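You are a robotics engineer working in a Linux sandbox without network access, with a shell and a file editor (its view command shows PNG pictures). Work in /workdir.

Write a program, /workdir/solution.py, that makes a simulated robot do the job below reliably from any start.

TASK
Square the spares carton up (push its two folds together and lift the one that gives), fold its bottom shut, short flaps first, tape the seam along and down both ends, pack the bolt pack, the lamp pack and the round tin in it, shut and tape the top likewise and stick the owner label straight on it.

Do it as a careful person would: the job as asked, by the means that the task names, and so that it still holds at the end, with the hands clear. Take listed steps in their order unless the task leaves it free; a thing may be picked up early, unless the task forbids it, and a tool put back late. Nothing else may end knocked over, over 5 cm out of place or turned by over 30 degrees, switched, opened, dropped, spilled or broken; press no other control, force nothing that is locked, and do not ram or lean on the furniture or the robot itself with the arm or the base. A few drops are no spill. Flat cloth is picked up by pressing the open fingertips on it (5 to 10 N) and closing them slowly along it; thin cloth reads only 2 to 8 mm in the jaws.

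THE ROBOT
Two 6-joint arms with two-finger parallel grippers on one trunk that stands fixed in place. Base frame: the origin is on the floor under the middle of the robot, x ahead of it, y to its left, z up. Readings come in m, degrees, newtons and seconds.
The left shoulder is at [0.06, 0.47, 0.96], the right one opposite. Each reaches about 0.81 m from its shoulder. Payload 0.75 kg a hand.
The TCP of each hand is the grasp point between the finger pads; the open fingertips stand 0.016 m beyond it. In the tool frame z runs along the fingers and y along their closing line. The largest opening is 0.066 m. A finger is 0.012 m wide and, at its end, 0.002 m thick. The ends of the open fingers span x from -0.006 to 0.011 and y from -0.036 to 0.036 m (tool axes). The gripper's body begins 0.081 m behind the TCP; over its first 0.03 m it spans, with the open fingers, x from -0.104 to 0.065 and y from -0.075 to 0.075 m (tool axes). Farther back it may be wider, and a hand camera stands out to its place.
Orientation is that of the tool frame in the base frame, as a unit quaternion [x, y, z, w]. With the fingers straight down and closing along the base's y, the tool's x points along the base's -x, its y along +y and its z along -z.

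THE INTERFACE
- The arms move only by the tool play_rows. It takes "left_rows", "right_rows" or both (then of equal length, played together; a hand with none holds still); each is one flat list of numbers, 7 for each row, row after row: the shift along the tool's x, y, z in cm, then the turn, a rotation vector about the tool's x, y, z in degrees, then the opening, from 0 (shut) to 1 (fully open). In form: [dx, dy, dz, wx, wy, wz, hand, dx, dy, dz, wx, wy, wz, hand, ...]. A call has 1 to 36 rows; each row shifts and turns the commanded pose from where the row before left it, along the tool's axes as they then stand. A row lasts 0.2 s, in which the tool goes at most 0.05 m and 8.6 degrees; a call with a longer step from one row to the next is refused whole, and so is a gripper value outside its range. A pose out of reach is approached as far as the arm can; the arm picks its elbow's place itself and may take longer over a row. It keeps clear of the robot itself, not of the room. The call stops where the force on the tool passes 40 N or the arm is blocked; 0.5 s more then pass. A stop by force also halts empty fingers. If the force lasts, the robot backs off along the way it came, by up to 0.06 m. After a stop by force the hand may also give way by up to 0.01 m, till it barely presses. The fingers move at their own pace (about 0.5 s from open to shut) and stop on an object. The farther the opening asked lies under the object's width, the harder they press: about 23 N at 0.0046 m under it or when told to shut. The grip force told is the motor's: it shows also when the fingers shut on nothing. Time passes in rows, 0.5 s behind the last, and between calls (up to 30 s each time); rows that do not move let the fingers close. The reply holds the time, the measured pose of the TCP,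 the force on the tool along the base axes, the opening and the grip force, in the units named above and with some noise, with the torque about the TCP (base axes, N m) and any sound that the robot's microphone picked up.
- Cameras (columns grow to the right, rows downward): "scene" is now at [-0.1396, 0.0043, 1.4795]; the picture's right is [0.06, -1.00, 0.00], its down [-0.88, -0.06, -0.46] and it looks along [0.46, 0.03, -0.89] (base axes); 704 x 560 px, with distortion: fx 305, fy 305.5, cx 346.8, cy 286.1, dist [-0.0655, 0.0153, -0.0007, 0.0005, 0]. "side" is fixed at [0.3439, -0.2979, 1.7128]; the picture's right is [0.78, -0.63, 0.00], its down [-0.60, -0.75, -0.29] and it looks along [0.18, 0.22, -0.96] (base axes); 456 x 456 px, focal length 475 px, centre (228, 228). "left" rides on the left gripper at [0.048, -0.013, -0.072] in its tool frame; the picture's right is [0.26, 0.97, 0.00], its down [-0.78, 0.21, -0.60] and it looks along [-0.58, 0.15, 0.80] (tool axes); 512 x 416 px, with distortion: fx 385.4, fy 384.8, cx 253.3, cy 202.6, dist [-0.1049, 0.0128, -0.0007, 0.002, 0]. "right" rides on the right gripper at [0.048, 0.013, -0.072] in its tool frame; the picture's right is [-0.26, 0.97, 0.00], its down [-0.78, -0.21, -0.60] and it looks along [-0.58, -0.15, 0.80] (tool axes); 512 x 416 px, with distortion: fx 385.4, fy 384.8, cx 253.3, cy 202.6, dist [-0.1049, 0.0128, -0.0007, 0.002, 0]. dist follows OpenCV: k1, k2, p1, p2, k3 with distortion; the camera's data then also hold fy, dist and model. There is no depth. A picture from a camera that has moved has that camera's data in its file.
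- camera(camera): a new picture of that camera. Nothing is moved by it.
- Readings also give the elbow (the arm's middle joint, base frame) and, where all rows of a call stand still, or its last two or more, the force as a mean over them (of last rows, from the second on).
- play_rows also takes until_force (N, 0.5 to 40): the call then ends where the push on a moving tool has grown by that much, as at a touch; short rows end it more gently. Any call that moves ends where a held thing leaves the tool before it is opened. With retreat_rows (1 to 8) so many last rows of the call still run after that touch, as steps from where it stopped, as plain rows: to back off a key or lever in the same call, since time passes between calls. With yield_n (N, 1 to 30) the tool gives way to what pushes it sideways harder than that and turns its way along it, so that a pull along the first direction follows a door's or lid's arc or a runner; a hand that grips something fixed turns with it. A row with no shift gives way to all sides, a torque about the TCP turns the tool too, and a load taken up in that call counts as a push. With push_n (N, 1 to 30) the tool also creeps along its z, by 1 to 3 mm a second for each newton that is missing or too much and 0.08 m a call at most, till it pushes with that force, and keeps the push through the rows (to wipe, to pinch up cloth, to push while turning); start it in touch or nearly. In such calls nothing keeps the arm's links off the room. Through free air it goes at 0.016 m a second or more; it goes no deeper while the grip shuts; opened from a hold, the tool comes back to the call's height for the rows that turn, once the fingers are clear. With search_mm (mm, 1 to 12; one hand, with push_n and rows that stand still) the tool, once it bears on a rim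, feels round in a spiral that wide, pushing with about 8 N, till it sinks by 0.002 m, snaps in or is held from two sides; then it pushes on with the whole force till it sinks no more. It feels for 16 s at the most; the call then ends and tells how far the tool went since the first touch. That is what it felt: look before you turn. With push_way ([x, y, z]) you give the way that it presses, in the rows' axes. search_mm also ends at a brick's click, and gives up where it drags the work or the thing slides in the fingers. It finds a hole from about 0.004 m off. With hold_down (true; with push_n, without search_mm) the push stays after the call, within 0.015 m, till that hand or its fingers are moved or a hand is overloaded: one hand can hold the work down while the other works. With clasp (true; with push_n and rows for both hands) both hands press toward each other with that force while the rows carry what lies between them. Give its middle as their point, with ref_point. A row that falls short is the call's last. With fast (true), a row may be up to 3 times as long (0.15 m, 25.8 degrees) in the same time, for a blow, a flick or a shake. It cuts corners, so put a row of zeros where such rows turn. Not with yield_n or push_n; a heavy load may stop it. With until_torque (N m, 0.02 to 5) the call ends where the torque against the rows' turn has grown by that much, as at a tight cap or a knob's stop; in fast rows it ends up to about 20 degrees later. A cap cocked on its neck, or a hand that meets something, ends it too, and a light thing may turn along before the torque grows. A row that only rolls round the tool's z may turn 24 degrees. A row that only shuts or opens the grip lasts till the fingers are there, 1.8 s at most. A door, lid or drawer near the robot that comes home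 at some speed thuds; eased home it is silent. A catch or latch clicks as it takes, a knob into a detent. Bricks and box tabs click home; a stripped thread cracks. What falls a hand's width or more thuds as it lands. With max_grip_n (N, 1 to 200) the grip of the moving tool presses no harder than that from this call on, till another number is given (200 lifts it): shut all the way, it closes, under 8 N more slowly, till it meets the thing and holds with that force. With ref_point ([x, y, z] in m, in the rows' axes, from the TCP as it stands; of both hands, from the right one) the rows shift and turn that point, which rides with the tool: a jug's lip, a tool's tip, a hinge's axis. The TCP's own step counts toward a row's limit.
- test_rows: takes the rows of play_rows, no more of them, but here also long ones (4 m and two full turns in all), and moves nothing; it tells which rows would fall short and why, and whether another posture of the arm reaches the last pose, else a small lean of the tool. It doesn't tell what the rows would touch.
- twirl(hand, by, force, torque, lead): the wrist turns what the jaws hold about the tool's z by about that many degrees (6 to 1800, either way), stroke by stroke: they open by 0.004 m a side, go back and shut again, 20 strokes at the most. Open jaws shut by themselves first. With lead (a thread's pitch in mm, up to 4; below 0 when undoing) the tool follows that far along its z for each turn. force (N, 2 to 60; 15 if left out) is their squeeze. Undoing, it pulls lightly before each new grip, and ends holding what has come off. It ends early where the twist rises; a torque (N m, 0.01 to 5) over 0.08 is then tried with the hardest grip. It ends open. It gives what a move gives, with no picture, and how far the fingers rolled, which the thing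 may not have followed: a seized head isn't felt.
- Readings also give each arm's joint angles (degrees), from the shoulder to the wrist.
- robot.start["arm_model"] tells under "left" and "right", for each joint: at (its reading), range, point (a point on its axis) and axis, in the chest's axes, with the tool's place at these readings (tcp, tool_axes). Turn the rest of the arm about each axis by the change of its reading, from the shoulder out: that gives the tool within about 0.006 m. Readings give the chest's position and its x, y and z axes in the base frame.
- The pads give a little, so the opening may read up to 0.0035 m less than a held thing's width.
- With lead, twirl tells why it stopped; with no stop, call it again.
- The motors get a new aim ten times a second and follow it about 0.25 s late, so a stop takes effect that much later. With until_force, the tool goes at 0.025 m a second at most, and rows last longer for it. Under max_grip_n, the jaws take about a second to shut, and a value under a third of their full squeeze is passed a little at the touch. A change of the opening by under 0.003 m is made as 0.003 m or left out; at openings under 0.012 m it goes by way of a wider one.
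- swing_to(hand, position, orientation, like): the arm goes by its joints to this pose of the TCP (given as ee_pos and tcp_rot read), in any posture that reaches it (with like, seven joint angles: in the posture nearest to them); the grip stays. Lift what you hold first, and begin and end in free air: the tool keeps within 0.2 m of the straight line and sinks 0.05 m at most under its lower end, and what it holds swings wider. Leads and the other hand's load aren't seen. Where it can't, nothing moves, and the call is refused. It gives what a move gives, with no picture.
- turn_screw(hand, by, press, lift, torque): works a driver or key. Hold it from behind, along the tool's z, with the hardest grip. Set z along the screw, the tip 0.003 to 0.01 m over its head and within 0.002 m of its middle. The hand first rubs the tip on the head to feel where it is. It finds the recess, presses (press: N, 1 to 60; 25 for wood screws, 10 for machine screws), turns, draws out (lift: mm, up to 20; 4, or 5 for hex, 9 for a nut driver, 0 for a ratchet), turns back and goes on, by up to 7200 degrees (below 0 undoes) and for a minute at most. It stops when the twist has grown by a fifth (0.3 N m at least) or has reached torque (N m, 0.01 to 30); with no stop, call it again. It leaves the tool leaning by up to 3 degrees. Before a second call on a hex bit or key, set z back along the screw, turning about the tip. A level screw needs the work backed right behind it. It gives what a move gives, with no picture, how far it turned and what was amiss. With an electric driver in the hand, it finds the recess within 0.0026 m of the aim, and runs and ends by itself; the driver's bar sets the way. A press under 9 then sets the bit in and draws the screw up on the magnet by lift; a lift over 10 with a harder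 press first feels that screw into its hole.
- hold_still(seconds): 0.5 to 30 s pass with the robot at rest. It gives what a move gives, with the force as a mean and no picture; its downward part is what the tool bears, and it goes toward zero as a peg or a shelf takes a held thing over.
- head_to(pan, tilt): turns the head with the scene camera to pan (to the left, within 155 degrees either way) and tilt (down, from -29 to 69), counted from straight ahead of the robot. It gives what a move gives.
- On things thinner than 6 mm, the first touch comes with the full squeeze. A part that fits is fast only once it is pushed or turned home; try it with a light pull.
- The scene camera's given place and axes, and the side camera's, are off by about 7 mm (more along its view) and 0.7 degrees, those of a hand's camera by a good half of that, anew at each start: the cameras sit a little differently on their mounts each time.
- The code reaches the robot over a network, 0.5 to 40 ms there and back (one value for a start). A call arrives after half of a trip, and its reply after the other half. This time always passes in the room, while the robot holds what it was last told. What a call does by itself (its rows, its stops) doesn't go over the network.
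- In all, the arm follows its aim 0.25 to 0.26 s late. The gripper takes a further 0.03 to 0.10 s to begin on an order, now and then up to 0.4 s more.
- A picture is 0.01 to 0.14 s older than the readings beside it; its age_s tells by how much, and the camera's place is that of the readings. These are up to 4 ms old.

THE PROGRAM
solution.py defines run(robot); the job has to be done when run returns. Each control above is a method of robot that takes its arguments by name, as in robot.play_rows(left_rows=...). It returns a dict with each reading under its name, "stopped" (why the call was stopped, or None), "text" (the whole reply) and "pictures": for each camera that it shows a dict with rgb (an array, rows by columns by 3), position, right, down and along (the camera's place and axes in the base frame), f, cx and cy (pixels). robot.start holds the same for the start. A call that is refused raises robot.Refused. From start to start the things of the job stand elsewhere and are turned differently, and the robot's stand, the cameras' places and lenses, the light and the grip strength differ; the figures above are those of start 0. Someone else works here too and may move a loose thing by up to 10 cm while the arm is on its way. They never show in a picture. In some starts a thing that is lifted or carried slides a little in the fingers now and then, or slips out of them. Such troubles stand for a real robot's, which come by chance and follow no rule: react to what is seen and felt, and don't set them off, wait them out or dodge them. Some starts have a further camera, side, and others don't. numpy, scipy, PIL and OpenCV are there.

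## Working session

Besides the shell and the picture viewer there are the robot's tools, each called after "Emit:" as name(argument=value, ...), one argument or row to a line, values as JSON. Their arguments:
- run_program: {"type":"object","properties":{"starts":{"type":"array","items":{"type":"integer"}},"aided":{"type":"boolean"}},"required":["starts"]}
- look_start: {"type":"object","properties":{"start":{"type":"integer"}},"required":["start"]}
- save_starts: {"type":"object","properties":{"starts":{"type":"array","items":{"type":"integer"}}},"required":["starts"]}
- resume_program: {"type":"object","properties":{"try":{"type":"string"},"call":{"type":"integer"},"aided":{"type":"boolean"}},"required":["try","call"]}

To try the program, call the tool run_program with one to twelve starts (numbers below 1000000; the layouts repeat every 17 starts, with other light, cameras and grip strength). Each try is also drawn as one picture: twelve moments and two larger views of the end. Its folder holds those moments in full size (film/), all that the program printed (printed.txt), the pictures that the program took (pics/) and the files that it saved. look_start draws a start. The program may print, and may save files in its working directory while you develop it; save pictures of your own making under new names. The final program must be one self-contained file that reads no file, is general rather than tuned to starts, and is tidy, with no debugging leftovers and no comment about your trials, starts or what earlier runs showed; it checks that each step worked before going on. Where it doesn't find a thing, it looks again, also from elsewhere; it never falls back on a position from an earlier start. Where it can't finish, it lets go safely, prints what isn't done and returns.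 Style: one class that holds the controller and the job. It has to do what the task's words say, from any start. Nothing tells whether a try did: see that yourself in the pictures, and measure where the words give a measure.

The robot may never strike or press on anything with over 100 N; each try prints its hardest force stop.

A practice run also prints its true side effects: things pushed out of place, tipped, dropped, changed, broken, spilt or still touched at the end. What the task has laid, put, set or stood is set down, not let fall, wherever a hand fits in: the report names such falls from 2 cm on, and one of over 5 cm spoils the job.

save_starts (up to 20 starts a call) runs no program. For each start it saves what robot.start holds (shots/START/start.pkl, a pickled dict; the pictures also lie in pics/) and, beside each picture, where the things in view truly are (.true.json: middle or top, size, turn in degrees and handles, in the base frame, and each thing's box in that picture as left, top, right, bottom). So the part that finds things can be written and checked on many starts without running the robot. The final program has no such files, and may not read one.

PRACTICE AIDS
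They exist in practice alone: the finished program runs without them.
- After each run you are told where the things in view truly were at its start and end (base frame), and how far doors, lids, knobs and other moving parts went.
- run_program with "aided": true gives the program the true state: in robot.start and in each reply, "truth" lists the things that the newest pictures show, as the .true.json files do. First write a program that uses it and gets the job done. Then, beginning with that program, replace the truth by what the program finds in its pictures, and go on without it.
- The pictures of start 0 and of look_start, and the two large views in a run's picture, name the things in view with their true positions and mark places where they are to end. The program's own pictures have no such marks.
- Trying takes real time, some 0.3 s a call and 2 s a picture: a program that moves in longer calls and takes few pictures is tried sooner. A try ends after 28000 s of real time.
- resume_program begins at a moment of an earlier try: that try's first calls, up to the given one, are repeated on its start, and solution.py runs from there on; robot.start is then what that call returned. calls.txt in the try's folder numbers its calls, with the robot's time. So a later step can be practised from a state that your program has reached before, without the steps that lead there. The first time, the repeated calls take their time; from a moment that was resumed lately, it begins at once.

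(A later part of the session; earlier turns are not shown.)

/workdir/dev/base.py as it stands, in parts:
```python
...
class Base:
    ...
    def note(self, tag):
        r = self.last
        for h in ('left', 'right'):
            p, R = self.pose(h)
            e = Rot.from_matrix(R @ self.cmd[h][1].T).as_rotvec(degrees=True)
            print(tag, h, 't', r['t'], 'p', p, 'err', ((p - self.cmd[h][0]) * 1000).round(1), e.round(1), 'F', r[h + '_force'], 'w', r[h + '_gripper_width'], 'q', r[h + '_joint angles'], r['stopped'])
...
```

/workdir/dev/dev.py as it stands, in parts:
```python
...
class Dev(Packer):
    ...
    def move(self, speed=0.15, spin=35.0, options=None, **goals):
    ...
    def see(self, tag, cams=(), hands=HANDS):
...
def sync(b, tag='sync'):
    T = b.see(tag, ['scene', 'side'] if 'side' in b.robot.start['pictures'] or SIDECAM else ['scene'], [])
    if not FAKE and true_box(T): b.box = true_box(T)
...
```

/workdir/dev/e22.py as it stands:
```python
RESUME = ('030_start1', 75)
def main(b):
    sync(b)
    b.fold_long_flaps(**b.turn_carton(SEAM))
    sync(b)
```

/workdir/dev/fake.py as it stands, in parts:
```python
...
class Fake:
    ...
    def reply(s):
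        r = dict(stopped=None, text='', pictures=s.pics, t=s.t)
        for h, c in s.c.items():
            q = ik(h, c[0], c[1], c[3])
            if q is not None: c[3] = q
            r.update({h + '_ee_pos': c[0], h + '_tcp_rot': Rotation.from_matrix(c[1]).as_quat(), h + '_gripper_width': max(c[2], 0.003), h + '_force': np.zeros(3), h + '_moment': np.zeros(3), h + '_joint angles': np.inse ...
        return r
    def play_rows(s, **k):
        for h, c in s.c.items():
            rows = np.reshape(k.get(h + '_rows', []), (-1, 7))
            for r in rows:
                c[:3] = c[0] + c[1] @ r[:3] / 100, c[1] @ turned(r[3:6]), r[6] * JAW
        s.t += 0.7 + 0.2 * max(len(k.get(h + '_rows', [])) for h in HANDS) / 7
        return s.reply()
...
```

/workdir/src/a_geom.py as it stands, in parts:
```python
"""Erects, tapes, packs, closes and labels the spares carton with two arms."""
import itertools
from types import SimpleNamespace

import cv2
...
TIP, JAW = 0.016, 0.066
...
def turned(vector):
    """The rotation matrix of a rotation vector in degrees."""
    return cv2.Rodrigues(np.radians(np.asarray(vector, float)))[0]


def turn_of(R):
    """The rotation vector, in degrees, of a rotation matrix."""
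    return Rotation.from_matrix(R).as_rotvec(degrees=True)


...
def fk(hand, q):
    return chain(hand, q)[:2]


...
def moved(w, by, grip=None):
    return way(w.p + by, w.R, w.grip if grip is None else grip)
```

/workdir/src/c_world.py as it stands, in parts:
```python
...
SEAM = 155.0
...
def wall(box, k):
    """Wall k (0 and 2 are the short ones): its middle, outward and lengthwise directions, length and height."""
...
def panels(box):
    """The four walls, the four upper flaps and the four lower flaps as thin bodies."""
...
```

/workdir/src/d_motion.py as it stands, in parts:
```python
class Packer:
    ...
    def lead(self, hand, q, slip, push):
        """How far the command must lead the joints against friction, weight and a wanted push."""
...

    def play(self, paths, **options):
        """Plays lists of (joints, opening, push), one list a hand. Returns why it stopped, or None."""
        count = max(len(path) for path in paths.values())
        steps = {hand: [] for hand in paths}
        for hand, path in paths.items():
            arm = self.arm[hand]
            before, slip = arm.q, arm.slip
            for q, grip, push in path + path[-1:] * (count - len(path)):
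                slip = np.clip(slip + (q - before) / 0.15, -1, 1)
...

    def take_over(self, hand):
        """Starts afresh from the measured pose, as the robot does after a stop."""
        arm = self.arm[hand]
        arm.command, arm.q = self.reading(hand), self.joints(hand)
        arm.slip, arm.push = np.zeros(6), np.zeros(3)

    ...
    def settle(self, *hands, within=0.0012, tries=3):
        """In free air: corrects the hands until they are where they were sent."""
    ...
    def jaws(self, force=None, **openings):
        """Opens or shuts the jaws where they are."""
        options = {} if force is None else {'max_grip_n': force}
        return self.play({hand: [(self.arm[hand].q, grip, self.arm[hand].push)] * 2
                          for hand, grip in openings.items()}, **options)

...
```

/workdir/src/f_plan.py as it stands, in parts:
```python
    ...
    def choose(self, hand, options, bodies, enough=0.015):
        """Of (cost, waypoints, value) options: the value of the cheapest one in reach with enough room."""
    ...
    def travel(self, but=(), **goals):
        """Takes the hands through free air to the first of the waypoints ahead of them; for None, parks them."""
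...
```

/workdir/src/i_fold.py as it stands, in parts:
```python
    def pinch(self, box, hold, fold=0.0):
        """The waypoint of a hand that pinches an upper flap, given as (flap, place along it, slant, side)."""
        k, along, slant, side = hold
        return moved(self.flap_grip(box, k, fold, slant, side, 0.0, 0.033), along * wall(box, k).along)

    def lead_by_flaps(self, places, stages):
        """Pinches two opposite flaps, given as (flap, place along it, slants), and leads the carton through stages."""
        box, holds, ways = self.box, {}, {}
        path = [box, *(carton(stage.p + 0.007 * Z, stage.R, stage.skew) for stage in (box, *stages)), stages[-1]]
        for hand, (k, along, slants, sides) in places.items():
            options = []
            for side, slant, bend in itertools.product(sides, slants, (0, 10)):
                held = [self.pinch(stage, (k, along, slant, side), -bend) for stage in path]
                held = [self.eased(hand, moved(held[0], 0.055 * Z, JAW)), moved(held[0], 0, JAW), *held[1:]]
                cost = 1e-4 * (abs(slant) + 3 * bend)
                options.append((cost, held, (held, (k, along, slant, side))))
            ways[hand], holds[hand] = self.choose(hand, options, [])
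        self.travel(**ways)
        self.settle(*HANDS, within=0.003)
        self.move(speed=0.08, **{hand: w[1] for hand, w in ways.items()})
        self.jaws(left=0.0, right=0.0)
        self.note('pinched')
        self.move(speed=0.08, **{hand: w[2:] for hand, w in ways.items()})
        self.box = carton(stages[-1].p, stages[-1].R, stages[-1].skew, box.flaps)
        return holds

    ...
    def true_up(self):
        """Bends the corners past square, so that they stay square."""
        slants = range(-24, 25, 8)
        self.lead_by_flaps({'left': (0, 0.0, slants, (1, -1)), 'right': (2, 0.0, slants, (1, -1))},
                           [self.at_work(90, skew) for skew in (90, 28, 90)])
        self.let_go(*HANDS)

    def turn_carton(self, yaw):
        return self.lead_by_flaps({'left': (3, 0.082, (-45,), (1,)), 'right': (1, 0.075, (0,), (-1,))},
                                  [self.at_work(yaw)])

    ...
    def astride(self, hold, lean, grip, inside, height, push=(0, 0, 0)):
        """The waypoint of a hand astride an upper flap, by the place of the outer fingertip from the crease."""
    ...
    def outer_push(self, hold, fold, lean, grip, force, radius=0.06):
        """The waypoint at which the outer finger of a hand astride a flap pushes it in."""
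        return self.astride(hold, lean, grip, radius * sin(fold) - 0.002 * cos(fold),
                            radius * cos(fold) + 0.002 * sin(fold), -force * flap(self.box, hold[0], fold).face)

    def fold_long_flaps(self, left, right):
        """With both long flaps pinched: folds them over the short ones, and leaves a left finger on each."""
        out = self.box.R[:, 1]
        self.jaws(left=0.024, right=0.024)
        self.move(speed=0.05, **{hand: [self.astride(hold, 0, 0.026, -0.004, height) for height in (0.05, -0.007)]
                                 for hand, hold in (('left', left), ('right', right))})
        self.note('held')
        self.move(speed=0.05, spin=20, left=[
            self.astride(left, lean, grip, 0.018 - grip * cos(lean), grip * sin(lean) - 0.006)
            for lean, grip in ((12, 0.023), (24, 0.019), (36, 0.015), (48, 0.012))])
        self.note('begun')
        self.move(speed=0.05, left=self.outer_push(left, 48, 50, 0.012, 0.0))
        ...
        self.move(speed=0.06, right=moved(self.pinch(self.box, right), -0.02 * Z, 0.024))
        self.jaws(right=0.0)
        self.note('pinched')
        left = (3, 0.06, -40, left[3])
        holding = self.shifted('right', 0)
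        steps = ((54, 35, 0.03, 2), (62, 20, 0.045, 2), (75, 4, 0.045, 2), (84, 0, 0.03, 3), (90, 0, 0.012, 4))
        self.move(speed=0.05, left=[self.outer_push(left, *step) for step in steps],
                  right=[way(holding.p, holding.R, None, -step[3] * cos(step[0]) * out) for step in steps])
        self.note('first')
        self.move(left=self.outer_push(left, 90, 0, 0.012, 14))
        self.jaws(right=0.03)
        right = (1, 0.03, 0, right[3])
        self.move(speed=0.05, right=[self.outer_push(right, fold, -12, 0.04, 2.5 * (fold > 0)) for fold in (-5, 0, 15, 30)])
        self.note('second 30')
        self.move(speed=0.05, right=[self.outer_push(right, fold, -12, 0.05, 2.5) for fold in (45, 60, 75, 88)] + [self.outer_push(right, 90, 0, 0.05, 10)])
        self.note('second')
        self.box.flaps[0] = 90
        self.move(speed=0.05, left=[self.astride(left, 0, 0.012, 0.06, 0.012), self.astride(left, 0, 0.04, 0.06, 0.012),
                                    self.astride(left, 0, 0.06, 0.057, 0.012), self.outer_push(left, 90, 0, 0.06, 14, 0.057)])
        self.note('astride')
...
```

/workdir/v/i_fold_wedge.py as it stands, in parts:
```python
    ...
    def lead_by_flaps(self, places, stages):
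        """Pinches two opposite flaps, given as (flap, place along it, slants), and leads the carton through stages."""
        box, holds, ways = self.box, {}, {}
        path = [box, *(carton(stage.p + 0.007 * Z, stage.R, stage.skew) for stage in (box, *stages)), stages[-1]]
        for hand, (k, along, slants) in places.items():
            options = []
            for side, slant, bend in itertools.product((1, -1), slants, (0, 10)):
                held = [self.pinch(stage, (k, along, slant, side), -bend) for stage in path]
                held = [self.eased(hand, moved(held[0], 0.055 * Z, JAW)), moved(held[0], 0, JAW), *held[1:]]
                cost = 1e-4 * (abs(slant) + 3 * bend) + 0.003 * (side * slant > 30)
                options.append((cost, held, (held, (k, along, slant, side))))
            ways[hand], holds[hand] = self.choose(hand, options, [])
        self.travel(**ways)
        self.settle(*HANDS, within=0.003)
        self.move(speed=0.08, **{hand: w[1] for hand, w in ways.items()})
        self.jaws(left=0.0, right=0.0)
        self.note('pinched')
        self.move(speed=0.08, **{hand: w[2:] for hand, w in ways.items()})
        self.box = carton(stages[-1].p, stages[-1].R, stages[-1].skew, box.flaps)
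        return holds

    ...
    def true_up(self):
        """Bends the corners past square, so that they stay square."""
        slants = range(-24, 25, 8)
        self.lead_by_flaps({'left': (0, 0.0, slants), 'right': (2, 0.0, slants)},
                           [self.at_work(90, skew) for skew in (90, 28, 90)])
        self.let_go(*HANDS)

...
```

```bash
cd /workdir && python3 - <<'EOF'
s=open('src/i_fold.py').read()
s=s.replace("""        for hand, (k, along, slants) in places.items():""","""        for hand, (k, along, slants, sides) in places.items():""")
s=s.replace("itertools.product((1, -1), slants, (0, 10))","itertools.product(sides, slants, (0, 10))")
s=s.replace("cost = 1e-4 * (abs(slant) + 3 * bend) + 0.003 * (side * slant > 30)","cost = 1e-4 * (abs(slant) + 3 * bend)")
s=s.replace("{'left': (0, 0.0, slants), 'right': (2, 0.0, slants)}","{'left': (0, 0.0, slants, (1, -1)), 'right': (2, 0.0, slants, (1, -1))}")
s=s.replace("'right': (1, 0.075, (0,))","'right': (1, 0.075, (0,), (-1,))").replace("(3, 0.082, (-45,))","(3, 0.082, (-45,), (1,))")
open('src/i_fold.py','w').write(s)
EOF
./mk dev/e22.py && timeout 200 python3 dev/fake.py
```

```text
75 sync, chose left room 0.0150 cost 0.0045
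chose right room 0.0150 cost 0.0000
81 pinched, 84 held, 85 begun, 86 slid, 88 pinched, 89 first, 92 second 30, 93 second, 94 astride, 95 sync, 
robot time 40 cpu 1
least room between the arms [(94, 0.007)] palm {(83, 'r', 5): 0, (84, 'l', 4): 6, (88, 'l', 5): -1, (88, 'l', 7): 0, (89, 'l', 7): 3, (92, 'r', 5): 4}
```

Emit:
resume_program(
  try="030_start1",
  call=75,
  aided=true,
)

```text
start 1: the program ran to its end; ended at 161 s after 21 calls; force stops 1, the hardest at 47 N; side effects: spares carton left bottom is still touched; spares carton back bottom is still touched; picture: runs/033_start1/film.png
truly, at the start (base frame, m): spares carton middle [0.445, 0.05, 0.722], turned -90.0 degrees; bolt pack middle [0.424, 0.384, 0.737], turned -80.0 degrees; spares carton inside top [0.4, 0.05, 0.808], turned -90.0 degrees; lamp pack middle [0.333, -0.32, 0.74], turned -93.0 degrees; round tin middle [0.318, 0.305, 0.735], turned -167.0 degrees; owner label middle [0.485, 0.265, 0.795], turned -90.0 degrees; spares carton back bottom flap middle [0.351, -0.12, 0.732], turned to 0.0 degrees (shut 90.0, open 0.0); label feeder middle [0.511, 0.265, 0.757], turned -90.0 degrees; spares carton left bottom flap middle [0.355, 0.085, 0.729], turned to 0.0 degrees (shut 90.0, open 0.0); spares carton left wall middle [0.445, 0.085, 0.729], turned to 2.0 degrees (shut 90.0, open 0.0); spares carton front bottom flap middle [0.351, 0.05, 0.722], turned to 0.0 degrees (shut 90.0, open 0.0); spares carton back wall middle [0.445, -0.12, 0.732], turned to 178.0 degrees (shut 90.0, open 0.0); spares carton left top flap middle [0.535, 0.085, 0.729], turned to 0.0 degrees (shut 90.0, open 0.0); spares carton front top flap middle [0.539, 0.05, 0.722],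 turned to 0.0 degrees (shut 90.0, open 0.0); spares carton back top flap middle [0.539, -0.12, 0.732], turned to 0.0 degrees (shut 90.0, open 0.0)
truly, at the end (base frame, m): spares carton middle [0.49, -0.13, 0.856], turned -4.0 degrees; bolt pack middle [0.424, 0.384, 0.737], turned -80.0 degrees; spares carton inside top [0.496, -0.043, 0.901], turned -4.0 degrees; lamp pack middle [0.333, -0.32, 0.74], turned -93.0 degrees; round tin middle [0.318, 0.305, 0.735], turned -167.0 degrees; owner label middle [0.485, 0.265, 0.795], turned -90.0 degrees; spares carton front bottom flap middle [0.49, -0.129, 0.95], turned to 1.4 degrees (shut 90.0, open 0.0); spares carton left bottom flap middle [0.419, -0.039, 0.911], turned to 79.0 degrees (shut 90.0, open 0.0); spares carton back bottom flap middle [0.506, 0.033, 0.949], turned to 13.2 degrees (shut 90.0, open 0.0); spares carton left wall middle [0.377, -0.035, 0.856], turned to 88.3 degrees (shut 90.0, open 0.0); spares carton back wall middle [0.506, 0.043, 0.856], turned to 91.7 degrees (shut 90.0, open 0.0); spares carton right bottom flap middle [0.577, -0.048, 0.906], turned to 86.1 degrees (shut 90.0, open 0.0); spares carton left top flap middle [0.376, -0.035, 0.766], turned to -1.3 degrees (shut 90.0, open 0.0); spares carton back top flap middle [0.506, 0.039, 0.763], turned to 4.9 degrees (shut 90.0, open 0.0); spares carton right wall middle [0.62, -0.052, 0.856], turned to 88.3 degrees (shut 90.0, open 0.0); spares carton front top flap middle [0.49, -0.131, 0.763], turned to -0.9 degrees (shut 90.0, open 0.0)
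truly, parts that move: spares carton back bottom flap turns from 90 (shut) to 0 (open) degrees: 0 at the start, -0.5 to 30.1 on the way, 13.2 at the end; spares carton left bottom flap turns from 90 (shut) to 0 (open) degrees: 0 at the start, -0.3 to 128.6 on the way, 79 at the end; spares carton left wall turns from 90 (shut) to 0 (open) degrees: 2 at the start, 2 to 88.9 on the way, 88.3 at the end; spares carton front bottom flap turns from 90 (shut) to 0 (open) degrees: 0 at the start, 0 to 5.8 on the way, 1.4 at the end; spares carton back wall turns from 90 (shut) to 0 (open) degrees: 178 at the start, 90.7 to 178 on the way, 91.7 at the end; spares carton left top flap turns from 90 (shut) to 0 (open) degrees: 0 at the start, -1.4 to 0 on the way, -1.3 at the end; spares carton front top flap turns from 90 (shut) to 0 (open) degrees: 0 at the start, -7.6 to 2 on the way, -0.9 at the end; spares carton back top flap turns from 90 (shut) to 0 (open) degrees: 0 at the start, -5.6 to 16.9 on the way, 4.9 at the end
#77 sync | C[439 -10 856] h92 r-0 t0 s92 ft2 lb65 rb64
chose left room 0.0150 cost 0.0045
chose right room 0.0150 cost 0.0000
#80 pinched L[523 84 969]e[0 0 -2]F[2 0 1]w3 R[356 -87 975]e[1 -1 -1]F[3 2 6]w3 | C[440 -10 857] h93 r-0 t0 s92 ft2 lb65 rb64
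#83 held L[394 55 922]e[0 -2 5]F[1 -1 7]w25 R[474 -151 920]e[1 0 4]F[1 1 6]w24 | C[445 -48 856] h156 r0 t0 s92 lb93 rb91
   #84 stopped in row 11 (left hand): the held thing left the tool; the commanded pose is now the measured one
#84 begun L[394 50 922]e[0 0 0]F[-1 -2 4]w13 R[475 -153 920]e[2 -2 4]F[3 0 4]w25 | C[443 -51 856] h158 r0 t0 s92 bb30 lb92 rb91
#85 slid L[373 12 964]e[1 1 9]F[-4 13 -1]w11 R[480 -157 920]e[6 -6 4]F[6 2 2]w25 | C[431 -53 870] h173 r-0 t10 s92 bb22 fb6 lb87 rb92
#87 pinched L[373 9 967]e[1 -1 11]F[-1 8 0]w13 R[476 -163 969]e[4 -2 13]F[4 2 0]w7 | C[433 -55 870] h176 r0 t9 s91 bb19 fb6 lb78 rb86
#88 first L[410 7 957]e[18 12 30]F[0 4 16]w13 R[489 -185 971]e[18 -24 15]F[2 -5 -2]w5 | C[465 -84 856] h165 r0 t0 s91 bb13 bt-4 fb3 ft2 lb74 rb85
#91 second 30 L[415 15 950]e[24 20 23]F[-3 13 32]w14 R[482 -149 988]e[34 -49 8]F[-12 -27 0]w43 | C[476 -74 856] h168 r0 t0 s91 bb12 fb6 lb73 rb83
#92 second L[426 30 946]e[34 35 19]F[-4 19 26]w16 R[513 -127 927]e[48 -63 2]F[-6 -26 11]w52 | C[496 -52 854] h174 r0 t1 s92 bb14 bt17 fb4 ft-8 lb74 rb86
   #93 stopped in row 7 (left hand): the force on the tool passed its limit at 47 N
#93 astride L[422 16 933]e[0 0 0]F[0 -1 0]w63 R[507 -122 919]e[42 -59 -6]F[-3 -3 1]w50 | C[495 -46 856] h174 r0 t1 s91 bb14 bt13 fb4 lb78 rb88
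#96 sync | C[498 -44 856] h176 r-0 t0 s92 bb13 bt5 lb79 rb86
```

```bash
cd /workdir && cat > dev/e23.py <<'EOF'
RESUME = ('030_start1', 75)
def main(b):
    sync(b)
    hold = (0, 0.0, 0, 1)
    opts = []
    for side in (1, -1):
        hold = (0, 0.018 * side, 0, side)
        ways = [b.astride(hold, -10, JAW, -0.02, 0.11), b.astride(hold, -5, JAW, -0.02, 0.03), b.astride(hold, 0, JAW, -0.02, 0.0), b.astride(hold, 0, JAW, -0.02, -0.035)]
        opts.append((0, ways, (ways, hold)))
    b.travel(right=None)
    ways, hold = b.choose('left', opts, panels(b.box)[5:8:2])
    b.travel(left=ways); b.settle('left')
    b.move(left=ways[1:], speed=0.06); b.see('down', hands=['left'])
    for g, o in ((0.05, 0.008), (0.036, 0.003), (0.026, 0.002), (0.018, 0.002), (0.012, 0.002), (0.0, 0.002)):
        b.move(left=[b.astride(hold, 0, g, -o, -0.035)] * 2); b.see(f'g{g}', hands=['left'])
    b.move(left=[b.astride(hold, 0, g, -0.005, -0.035) for g in (0.02, 0.04, JAW)] + ways[2::-1], speed=0.06)
    sync(b)
EOF
./mk dev/e23.py && timeout 200 python3 dev/fake.py
```

```text
75 sync, chose left room -0.0010 cost 0.0000
82 down, 83 g0.05, 84 g0.036, 85 g0.026, 86 g0.018, 87 g0.012, 88 g0.0, 89 sync, 
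robot time 29 cpu 1
least room between the arms [] palm {(81, 'l', 7): -1, (81, 'l', 5): -1, (82, 'l', 5): -1, (82, 'l', 7): -1, (83, 'l', 5): -1, (83, 'l', 7): -1, (84, 'l', 5): -1, (84, 'l', 7): -1, (85, 'l', 5): -1, (85, 'l', 7): -1, (86, 'l', 5): -1, (86, 'l', 7): -1, (87, 'l', 5): -1, (87, 'l', 7): -1, (88, 'l', 5): -1, (88, 'l', 7): -1}
```

Emit:
resume_program(
  try="030_start1",
  call=75,
  aided=true,
)

```text
start 1: the program ran to its end; ended at 146 s after 15 calls; force stops 0; side effects: none; picture: runs/034_start1/film.png
truly, at the start (base frame, m): spares carton middle [0.445, 0.05, 0.722], turned -90.0 degrees; bolt pack middle [0.424, 0.384, 0.737], turned -80.0 degrees; spares carton inside top [0.4, 0.05, 0.808], turned -90.0 degrees; lamp pack middle [0.333, -0.32, 0.74], turned -93.0 degrees; round tin middle [0.318, 0.305, 0.735], turned -167.0 degrees; owner label middle [0.485, 0.265, 0.795], turned -90.0 degrees; spares carton back bottom flap middle [0.351, -0.12, 0.732], turned to 0.0 degrees (shut 90.0, open 0.0); label feeder middle [0.511, 0.265, 0.757], turned -90.0 degrees; spares carton left bottom flap middle [0.355, 0.085, 0.729], turned to 0.0 degrees (shut 90.0, open 0.0); spares carton left wall middle [0.445, 0.085, 0.729], turned to 2.0 degrees (shut 90.0, open 0.0); spares carton front bottom flap middle [0.351, 0.05, 0.722], turned to 0.0 degrees (shut 90.0, open 0.0); spares carton back wall middle [0.445, -0.12, 0.732], turned to 178.0 degrees (shut 90.0, open 0.0); spares carton left top flap middle [0.535, 0.085, 0.729], turned to 0.0 degrees (shut 90.0, open 0.0); spares carton front top flap middle [0.539, 0.05, 0.722], turned to 0.0 degrees (shut 90.0, open 0.0); spares carton back top flap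 middle [0.539, -0.12, 0.732], turned to 0.0 degrees (shut 90.0, open 0.0)
truly, at the end (base frame, m): spares carton middle [0.35, -0.004, 0.856], turned -88.0 degrees; bolt pack middle [0.424, 0.384, 0.737], turned -80.0 degrees; spares carton inside top [0.437, -0.001, 0.901], turned -88.0 degrees; lamp pack middle [0.333, -0.32, 0.74], turned -93.0 degrees; round tin middle [0.318, 0.305, 0.735], turned -167.0 degrees; owner label middle [0.485, 0.265, 0.795], turned -90.0 degrees; spares carton left bottom flap middle [0.433, 0.077, 0.887], turned to 111.7 degrees (shut 90.0, open 0.0); spares carton front bottom flap middle [0.35, -0.004, 0.95], turned to -0.0 degrees (shut 90.0, open 0.0); spares carton back bottom flap middle [0.524, -0.005, 0.95], turned to 0.2 degrees (shut 90.0, open 0.0); spares carton left wall middle [0.433, 0.117, 0.856], turned to 87.6 degrees (shut 90.0, open 0.0); spares carton right bottom flap middle [0.441, -0.087, 0.922], turned to 64.3 degrees (shut 90.0, open 0.0); spares carton back wall middle [0.524, -0.005, 0.856], turned to 92.4 degrees (shut 90.0, open 0.0); spares carton left top flap middle [0.433, 0.118, 0.767], turned to -1.3 degrees (shut 90.0, open 0.0); spares carton right wall middle [0.441, -0.126, 0.856], turned to 87.6 degrees (shut 90.0, open 0.0); spares carton front top flap middle [0.351, -0.004, 0.763], turned to 1.2 degrees (shut 90.0, open 0.0); spares carton back top flap middle [0.524, -0.005, 0.763], turned to 0.2 degrees (shut 90.0, open 0.0)
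truly, parts that move: spares carton back bottom flap turns from 90 (shut) to 0 (open) degrees: 0 at the start, -0.5 to 0.6 on the way, 0.2 at the end; spares carton left bottom flap turns from 90 (shut) to 0 (open) degrees: 0 at the start, 0 to 172 on the way, 111.7 at the end; spares carton left wall turns from 90 (shut) to 0 (open) degrees: 2 at the start, 2 to 88.1 on the way, 87.6 at the end; spares carton front bottom flap turns from 90 (shut) to 0 (open) degrees: 0 at the start, 0 to 0 on the way, -0 at the end; spares carton back wall turns from 90 (shut) to 0 (open) degrees: 178 at the start, 91.9 to 178 on the way, 92.4 at the end; spares carton left top flap turns from 90 (shut) to 0 (open) degrees: 0 at the start, -1.4 to 0 on the way, -1.3 at the end; spares carton front top flap turns from 90 (shut) to 0 (open) degrees: 0 at the start, 0 to 2 on the way, 1.2 at the end; spares carton back top flap turns from 90 (shut) to 0 (open) degrees: 0 at the start, 0 to 2.2 on the way, 0.2 at the end
#77 sync | C[439 -10 856] h92 r-0 t0 s92 ft2 lb65 rb64
chose left room 0.0009 cost 0.0000
#81 down L[431 95 895]e[5 -3 11]F[0 0 10]w66 | C[442 -10 856] h92 r-0 t0 s92 bt2 lb120 rb64
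#82 g0.05 L[432 93 895]e[6 -1 11]F[-6 8 6]w50 | C[436 -5 856] h89 r0 t0 s92 bt2 lb119 rb64
   #83 stopped in row 2 (left hand): the held thing left the tool; the commanded pose is now the measured one
#83 g0.036 L[430 94 895]e[0 0 0]F[-4 4 -2]w35 | C[440 -10 857] h92 r-0 t0 s92 lb128 rb64
#84 g0.026 L[429 96 895]e[3 -4 11]F[4 -6 2]w26 | C[442 -12 856] h93 r-0 t0 s92 lb138 rb64
   #85 stopped in row 2 (left hand): the held thing left the tool; the commanded pose is now the measured one
#85 g0.018 L[428 101 897]e[0 0 0]F[-4 5 0]w19 | C[443 -11 856] h94 r-0 t0 s92 lb147 rb64
   #86 stopped in row 2 (left hand): the held thing left the tool; the commanded pose is now the measured one
#86 g0.012 L[429 102 895]e[0 0 0]F[-5 4 -1]w11 | C[442 -14 856] h93 r-0 t0 s92 lb163 rb64
#87 g0.0 L[427 108 895]e[1 -5 11]F[10 -9 0]w6 | C[439 -10 857] h93 r0 t0 s92 lb172 rb64
#90 sync | C[437 -5 856] h92 r-0 t0 s92 lb112 rb64
```

```bash
cd /workdir
python3 - <<'EOF'
s=open('src/d_motion.py').read()
a=s.index('    def play(self'); b=s.index('    def take_over')
s=s[:a]+'''    def rows_for(self, paths):
        """The rows for lists of (joints, opening, push) of equal length, and the step that each row belongs to."""
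        rows, steps = {hand: [] for hand in paths}, []
        for k, states in enumerate(zip(*paths.values())):
            moves = {}
            for hand, (q, grip, push) in zip(paths, states):
                arm = self.arm[hand]
                arm.slip, arm.q, arm.push = np.clip(arm.slip + (q - arm.q) / 0.15, -1, 1), q, push
                (p0, R0), arm.command = arm.command, fk(hand, q - arm.offset + self.lead(hand, q, arm.slip, push))
                moves[hand] = (R0, arm.command[0] - p0, turn_of(R0.T @ arm.command[1]), np.clip(grip / JAW, 0, 1))
            parts = 1 + int(max(max(np.linalg.norm(d) / 0.049, np.linalg.norm(w) / 8.5) for _, d, w, _ in moves.values()))
            steps += [k] * parts
            for hand, (R0, d, w, opening) in moves.items():
                rows[hand] += [[*((R0 @ turned(w * i / parts)).T @ d * 100 / parts), *(w / parts), opening]
                               for i in range(parts)]
        return rows, steps

    def play(self, paths, **options):
        """Plays lists of (joints, opening, push), one list a hand. Returns why it stopped, or None.

        A flap that gives way in the jaws counts with the robot as a lost thing; empty hands go on after that stop."""
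        count = max(len(path) for path in paths.values())
        paths = {hand: path + path[-1:] * (count - len(path)) for hand, path in paths.items()}
        for _ in range(6):
            rows, steps = self.rows_for(paths)
            for part in np.array_split(np.arange(len(steps)), -(-len(steps) // 36)):
                self.reply = self.robot.play_rows(
                    **{hand + '_rows': [float(v) for i in part for v in rows[hand][i]] for hand in paths}, **options)
                if self.reply['stopped']:
                    break
            stopped, row = self.reply['stopped'], re.search(r'stopped in row (\\d+)', self.reply['text'])
            last = part[min(int(row[1]), len(part)) - 1 if row else -1]
            for hand in paths:
                self.arm[hand].grip = rows[hand][last][6] * JAW
                if stopped:
                    self.take_over(hand)
            if 'left the tool' not in str(stopped) or any(len(self.arm[hand].held) for hand in paths):
                break
            paths = {hand: path[steps[last]:] for hand, path in paths.items()}
        return stopped

'''+s[b:]
open('src/d_motion.py','w').write(s)
s=open('src/a_geom.py').read()
s=s.replace("import itertools\n","import itertools\nimport re\n")
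open('src/a_geom.py','w').write(s)
s=open('src/i_fold.py').read()
s=s.replace('''    def fold_long_flaps(self, left, right):''','''    def crease_left_flap(self):
        """Squeezes the left short flap against its wall, so that it springs back no higher than level."""
        options = []
        for side, slant, along in itertools.product((1, -1), (8, 12, 16), (0.008, 0.016, 0.024)):
            hold = (0, -side * along, -side * slant, side)
            ways = [self.astride(hold, lean, JAW, -0.02, height)
                    for lean, height in ((-12, 0.1), (-5, 0.03), (0, 0.0), (0, -0.028))]
            options.append((1e-4 * slant, ways, (ways, hold)))
        ways, hold = self.choose('left', options, panels(self.box)[5:8:2], 0.01)
        self.travel(right=None, left=ways)
        self.settle('left', within=0.003)
        self.move(speed=0.07, left=ways[1:] + [self.astride(hold, 0, grip, -0.002 - 4 * grip ** 2, -0.028)
                                               for grip in np.linspace(0.06, 0.0, 9)])
        self.jaws(left=0.0)
        self.note('squeezed')
        self.move(speed=0.08, left=[self.astride(hold, 0, grip, -0.006, -0.028) for grip in (0.02, 0.035, 0.05)]
                  + [moved(w, 0, 0.05) for w in ways[2::-1]])
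        self.box.flaps[0, 0] = 90

    def fold_long_flaps(self, left, right):''')
a=s.index("        self.jaws(left=0.024, right=0.024)"); b=s.index("        self.note('first')")
s=s[:a]+'''        self.jaws(right=0.026)
        self.move(speed=0.05, right=[self.astride(right, 0, 0.026, -0.004, height) for height in (0.05, -0.008)])
        self.note('held')
        self.move(speed=0.05, spin=25, left=[self.pinch(self.box, left, fold) for fold in (14, 28, 42, 56)])
        self.note('begun')
        left = (3, 0.075, -42, left[3])
        steps = ((55, 50, 0.014, 1), (58, 35, 0.03, 2), (64, 20, 0.045, 2), (75, 4, 0.045, 2), (84, 0, 0.03, 3),
                 (90, 0, 0.012, 4))
        self.move(speed=0.05, left=[self.outer_push(left, *step) for step in steps])
'''+s[b:]
s=s.replace("""        self.jaws(right=0.03)
        right = (1, 0.03""","""        self.move(right=self.astride(right, 0, 0.026, -0.008, 0.04))
        right = (1, 0.03""")
open('src/i_fold.py','w').write(s)
EOF
cat > dev/e22.py <<'EOF'
RESUME = ('030_start1', 75)
def main(b):
    sync(b)
    b.crease_left_flap(); sync(b)
    b.fold_long_flaps(**b.turn_carton(SEAM))
    sync(b)
EOF
./mk dev/e22.py && timeout 200 python3 dev/fake.py
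```

```text
75 sync, chose left room 0.0100 cost 0.0012
81 squeezed, 82 sync, chose left room 0.0150 cost 0.0045
chose right room 0.0150 cost 0.0000
88 pinched, 91 held, 92 begun, 93 first, 96 second 30, 97 second, 98 astride, 99 sync, 
robot time 48 cpu 1
least room between the arms [] palm {(90, 'r', 5): 0, (91, 'l', 5): 1, (92, 'l', 5): -2, (96, 'r', 5): 4}
```

```bash
cd /workdir && wc -l src/*.py dev/*.py && cat mk && cat dev/e22.py && cat dev/dog.py && cat dev/dev.py
```

```text
   145 src/a_geom.py
   149 src/b_camera.py
    94 src/c_world.py
   183 src/d_motion.py
   128 src/e_see.py
   134 src/f_plan.py
   133 src/h_square.py
   132 src/i_fold.py
    67 dev/ba.py
    23 dev/ba2.py
    45 dev/ba3.py
    28 dev/ba4.py
    86 dev/base.py
    32 dev/cam.py
   104 dev/dev.py
     6 dev/dog.py
    26 dev/e1.py
    29 dev/e10.py
    25 dev/e11.py
     5 dev/e12.py
    19 dev/e13.py
    28 dev/e14.py
    18 dev/e15.py
     9 dev/e16.py
     9 dev/e17.py
    33 dev/e18.py
    23 dev/e19.py
    38 dev/e2.py
    10 dev/e20.py
     8 dev/e21.py
     6 dev/e22.py
    17 dev/e23.py
    33 dev/e3.py
    32 dev/e4.py
    18 dev/e5.py
     8 dev/e6.py
    35 dev/e7.py
    22 dev/e8.py
    33 dev/e9.py
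    48 dev/fake.py
    17 dev/fg.py
    20 dev/fr.py
    23 dev/fr2.py
    54 dev/kin.py
     6 dev/lib.py
     4 dev/lib2.py
    17 dev/m.py
    31 dev/maps.py
    34 dev/pick.py
    43 dev/truth.py
     1 dev/verbose.py
    81 dev/x.py
  2352 total
#!/bin/bash
cd /workdir; cat dev/dog.py src/[a-y]*.py dev/truth.py dev/dev.py "$@" > solution.py; python3 -m py_compile solution.py; grep -n "^ *while " solution.py; true
RESUME = ('030_start1', 75)
def main(b):
    sync(b)
    b.crease_left_flap(); sync(b)
    b.fold_long_flaps(**b.turn_carton(SEAM))
    sync(b)
import faulthandler as _fh, sys as _sys, signal as _sig
_LIMIT = 600
_fh.dump_traceback_later(_LIMIT + 60, exit=True, file=_sys.__stderr__)
def _late(*a):
    raise TimeoutError('watchdog')
_sig.signal(_sig.SIGALRM, _late); _sig.alarm(_LIMIT)

import pickle, time, traceback
np.set_printoptions(precision=4, suppress=True, linewidth=200)
DOWN = frame(-Z, Y)
class Spy:
    def __init__(self, robot, n=0):
        self.r, self.n, self.start, self.Refused = robot, n, robot.start, robot.Refused
        self.truth = robot.start.get('truth', [])
    def __getattr__(self, name):
        f = getattr(self.r, name)
        def g(**k):
            r = f(**k)
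            self.n += 1
            self.truth = r.get('truth', self.truth)
            extra = [l for l in r['text'].split('\n') if l and not l.startswith(('t:', 'left_', 'right_', 'left joints', 'right joints', 'chest', 'head', 'taken', 'stops so far'))]
            if extra: print(f'   #{self.n}', ' / '.join(extra).replace(' (the readings are from after the stop); the commanded pose is now the measured one', '')[:200])
            return r
        return g

class Dev(Packer):
    def __init__(self, robot, resume=None, call=0):
        Packer.__init__(self, Spy(robot, call))
        self.states = {}
        if resume:
            import glob
            S = pickle.load(open(glob.glob(f'/workdir/runs/{resume}*/states.pkl')[0], 'rb'))
            k = max(n for n in S if n <= call)
            self.__dict__.update(pickle.loads(S[k]))
            self.states = {n: v for n, v in S.items() if n <= k}
            for a in self.arm.values(): a.__dict__.setdefault('held', np.zeros((0, 3)))
    def keep(self):
        self.states[self.robot.n] = pickle.dumps({k: v for k, v in self.__dict__.items() if k not in ('robot', 'reply', 'states') and not k.startswith('_')})
    def play(self, paths, **o):
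        r = Packer.play(self, paths, **o)
        self.keep()
        return r
    def move(self, speed=0.15, spin=35.0, options=None, **goals):
        try:
            return Packer.move(self, speed, spin, options, **goals)
        except RuntimeError:
            for h, g in goals.items():
                print('   from', h, self.arm[h].q.round())
                for w in (g if isinstance(g, list) else [g])[:14]:
                    q = self.solve(h, w.p, w.R); print('   ', w.p, None if q is None else q.round())
            raise
    def look(self, camera):
        v = Packer.look(self, camera)
        v.truth, v.n = self.T(), self.robot.n
        v.tools = {h: self.pose(h) for h in HANDS}
        self._views = getattr(self, '_views', []) + [v]
        return v
    def T(self):
        return {t['name'].replace('spares carton', '').strip(): t for t in self.robot.truth}
    def see(self, tag, cams=(), hands=HANDS):
        for c in cams: self.robot.camera(camera=c) if c == 'side' else self.look(c)
        T = self.T()
        s = f"#{self.robot.n} {tag}"
        for h in hands:
            p, R = self.pose(h)
            s += f" {h[0].upper()}{(p*1000).round().astype(int)}e{((p-self.aim(h)[0])*1000).round().astype(int)}F{np.round(self.force(h)).astype(int)}w{self.width(h)*1000:.0f}"
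        c = true_box(T)
        if c: s += ' | ' + show(c)
        s += ' ' + ' '.join(''.join(w[0] for w in n.split()[:2]) + f"{t['now']:.0f}" for n, t in sorted(T.items()) if 'flap' in n and abs(t['now']) > 1.5)
        print(' '.join(s.split()).replace('[ ', '['), flush=True)
        self.keep()
        return T

def run(robot):
    b = Dev(robot, *RESUME)
    try:
        main(b)
    except Exception:
        print(''.join(traceback.format_exc().splitlines(True)[-12:]))
    pickle.dump(b.states, open('states.pkl', 'wb'))
    b.keep(); pickle.dump(b.states, open('states.pkl', 'wb'))
    pickle.dump(getattr(b, '_views', []), open('views.pkl', 'wb'))
    if QUIET: print('\n' * 3000)
RESUME = ()
QUIET = False
def peek(b, hand, eye, target, tag='v'):
    best = None
    for a in range(0, 360, 20):
        w = looking(hand, np.array(eye, float), target, rz(a) @ X + 0.01 * Z)
        q = b.solve(hand, w.p, w.R)
        if margin(q) > 3:
            low = min(p[:, 2].min() for p in b.arm_parts(hand, q, JAW))
            s = min(low, 0.80) - 0.0001 * np.abs(q - b.arm[hand].q).sum()
            if low > 0.785 and (best is None or s > best[0]): best = (s, q)
    if best is None: print('no view', eye); return
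    b.swing(**{hand: (best[1], None)}); b.see(tag, [hand], hands=[hand])
def _note(self, tag, cams=()): print(tag) if cams is None else self.see(tag, cams)
Dev.note = _note
FAKE = False
def sync(b, tag='sync'):
    T = b.see(tag, ['scene', 'side'] if 'side' in b.robot.start['pictures'] or SIDECAM else ['scene'], [])
    if not FAKE and true_box(T): b.box = true_box(T)
SIDECAM = True
def _follow(self, hand, ways):
    r = Packer.follow(self, hand, ways)
    if r is None and VERBOSE:
        print('  no:', ' | '.join(f"{np.linalg.norm(w.p - HAND * w.R[:, 2] - SHOULDER[hand]):.3f}" + ('' if self.solve(hand, w.p, w.R) is None else str(self.solve(hand, w.p, w.R)[[1, 3, 4, 5]].round().astype(int).tolist())) for w in ways[:3] + ways[-2:]))
    return r
Dev.follow = _follow
VERBOSE = False
```

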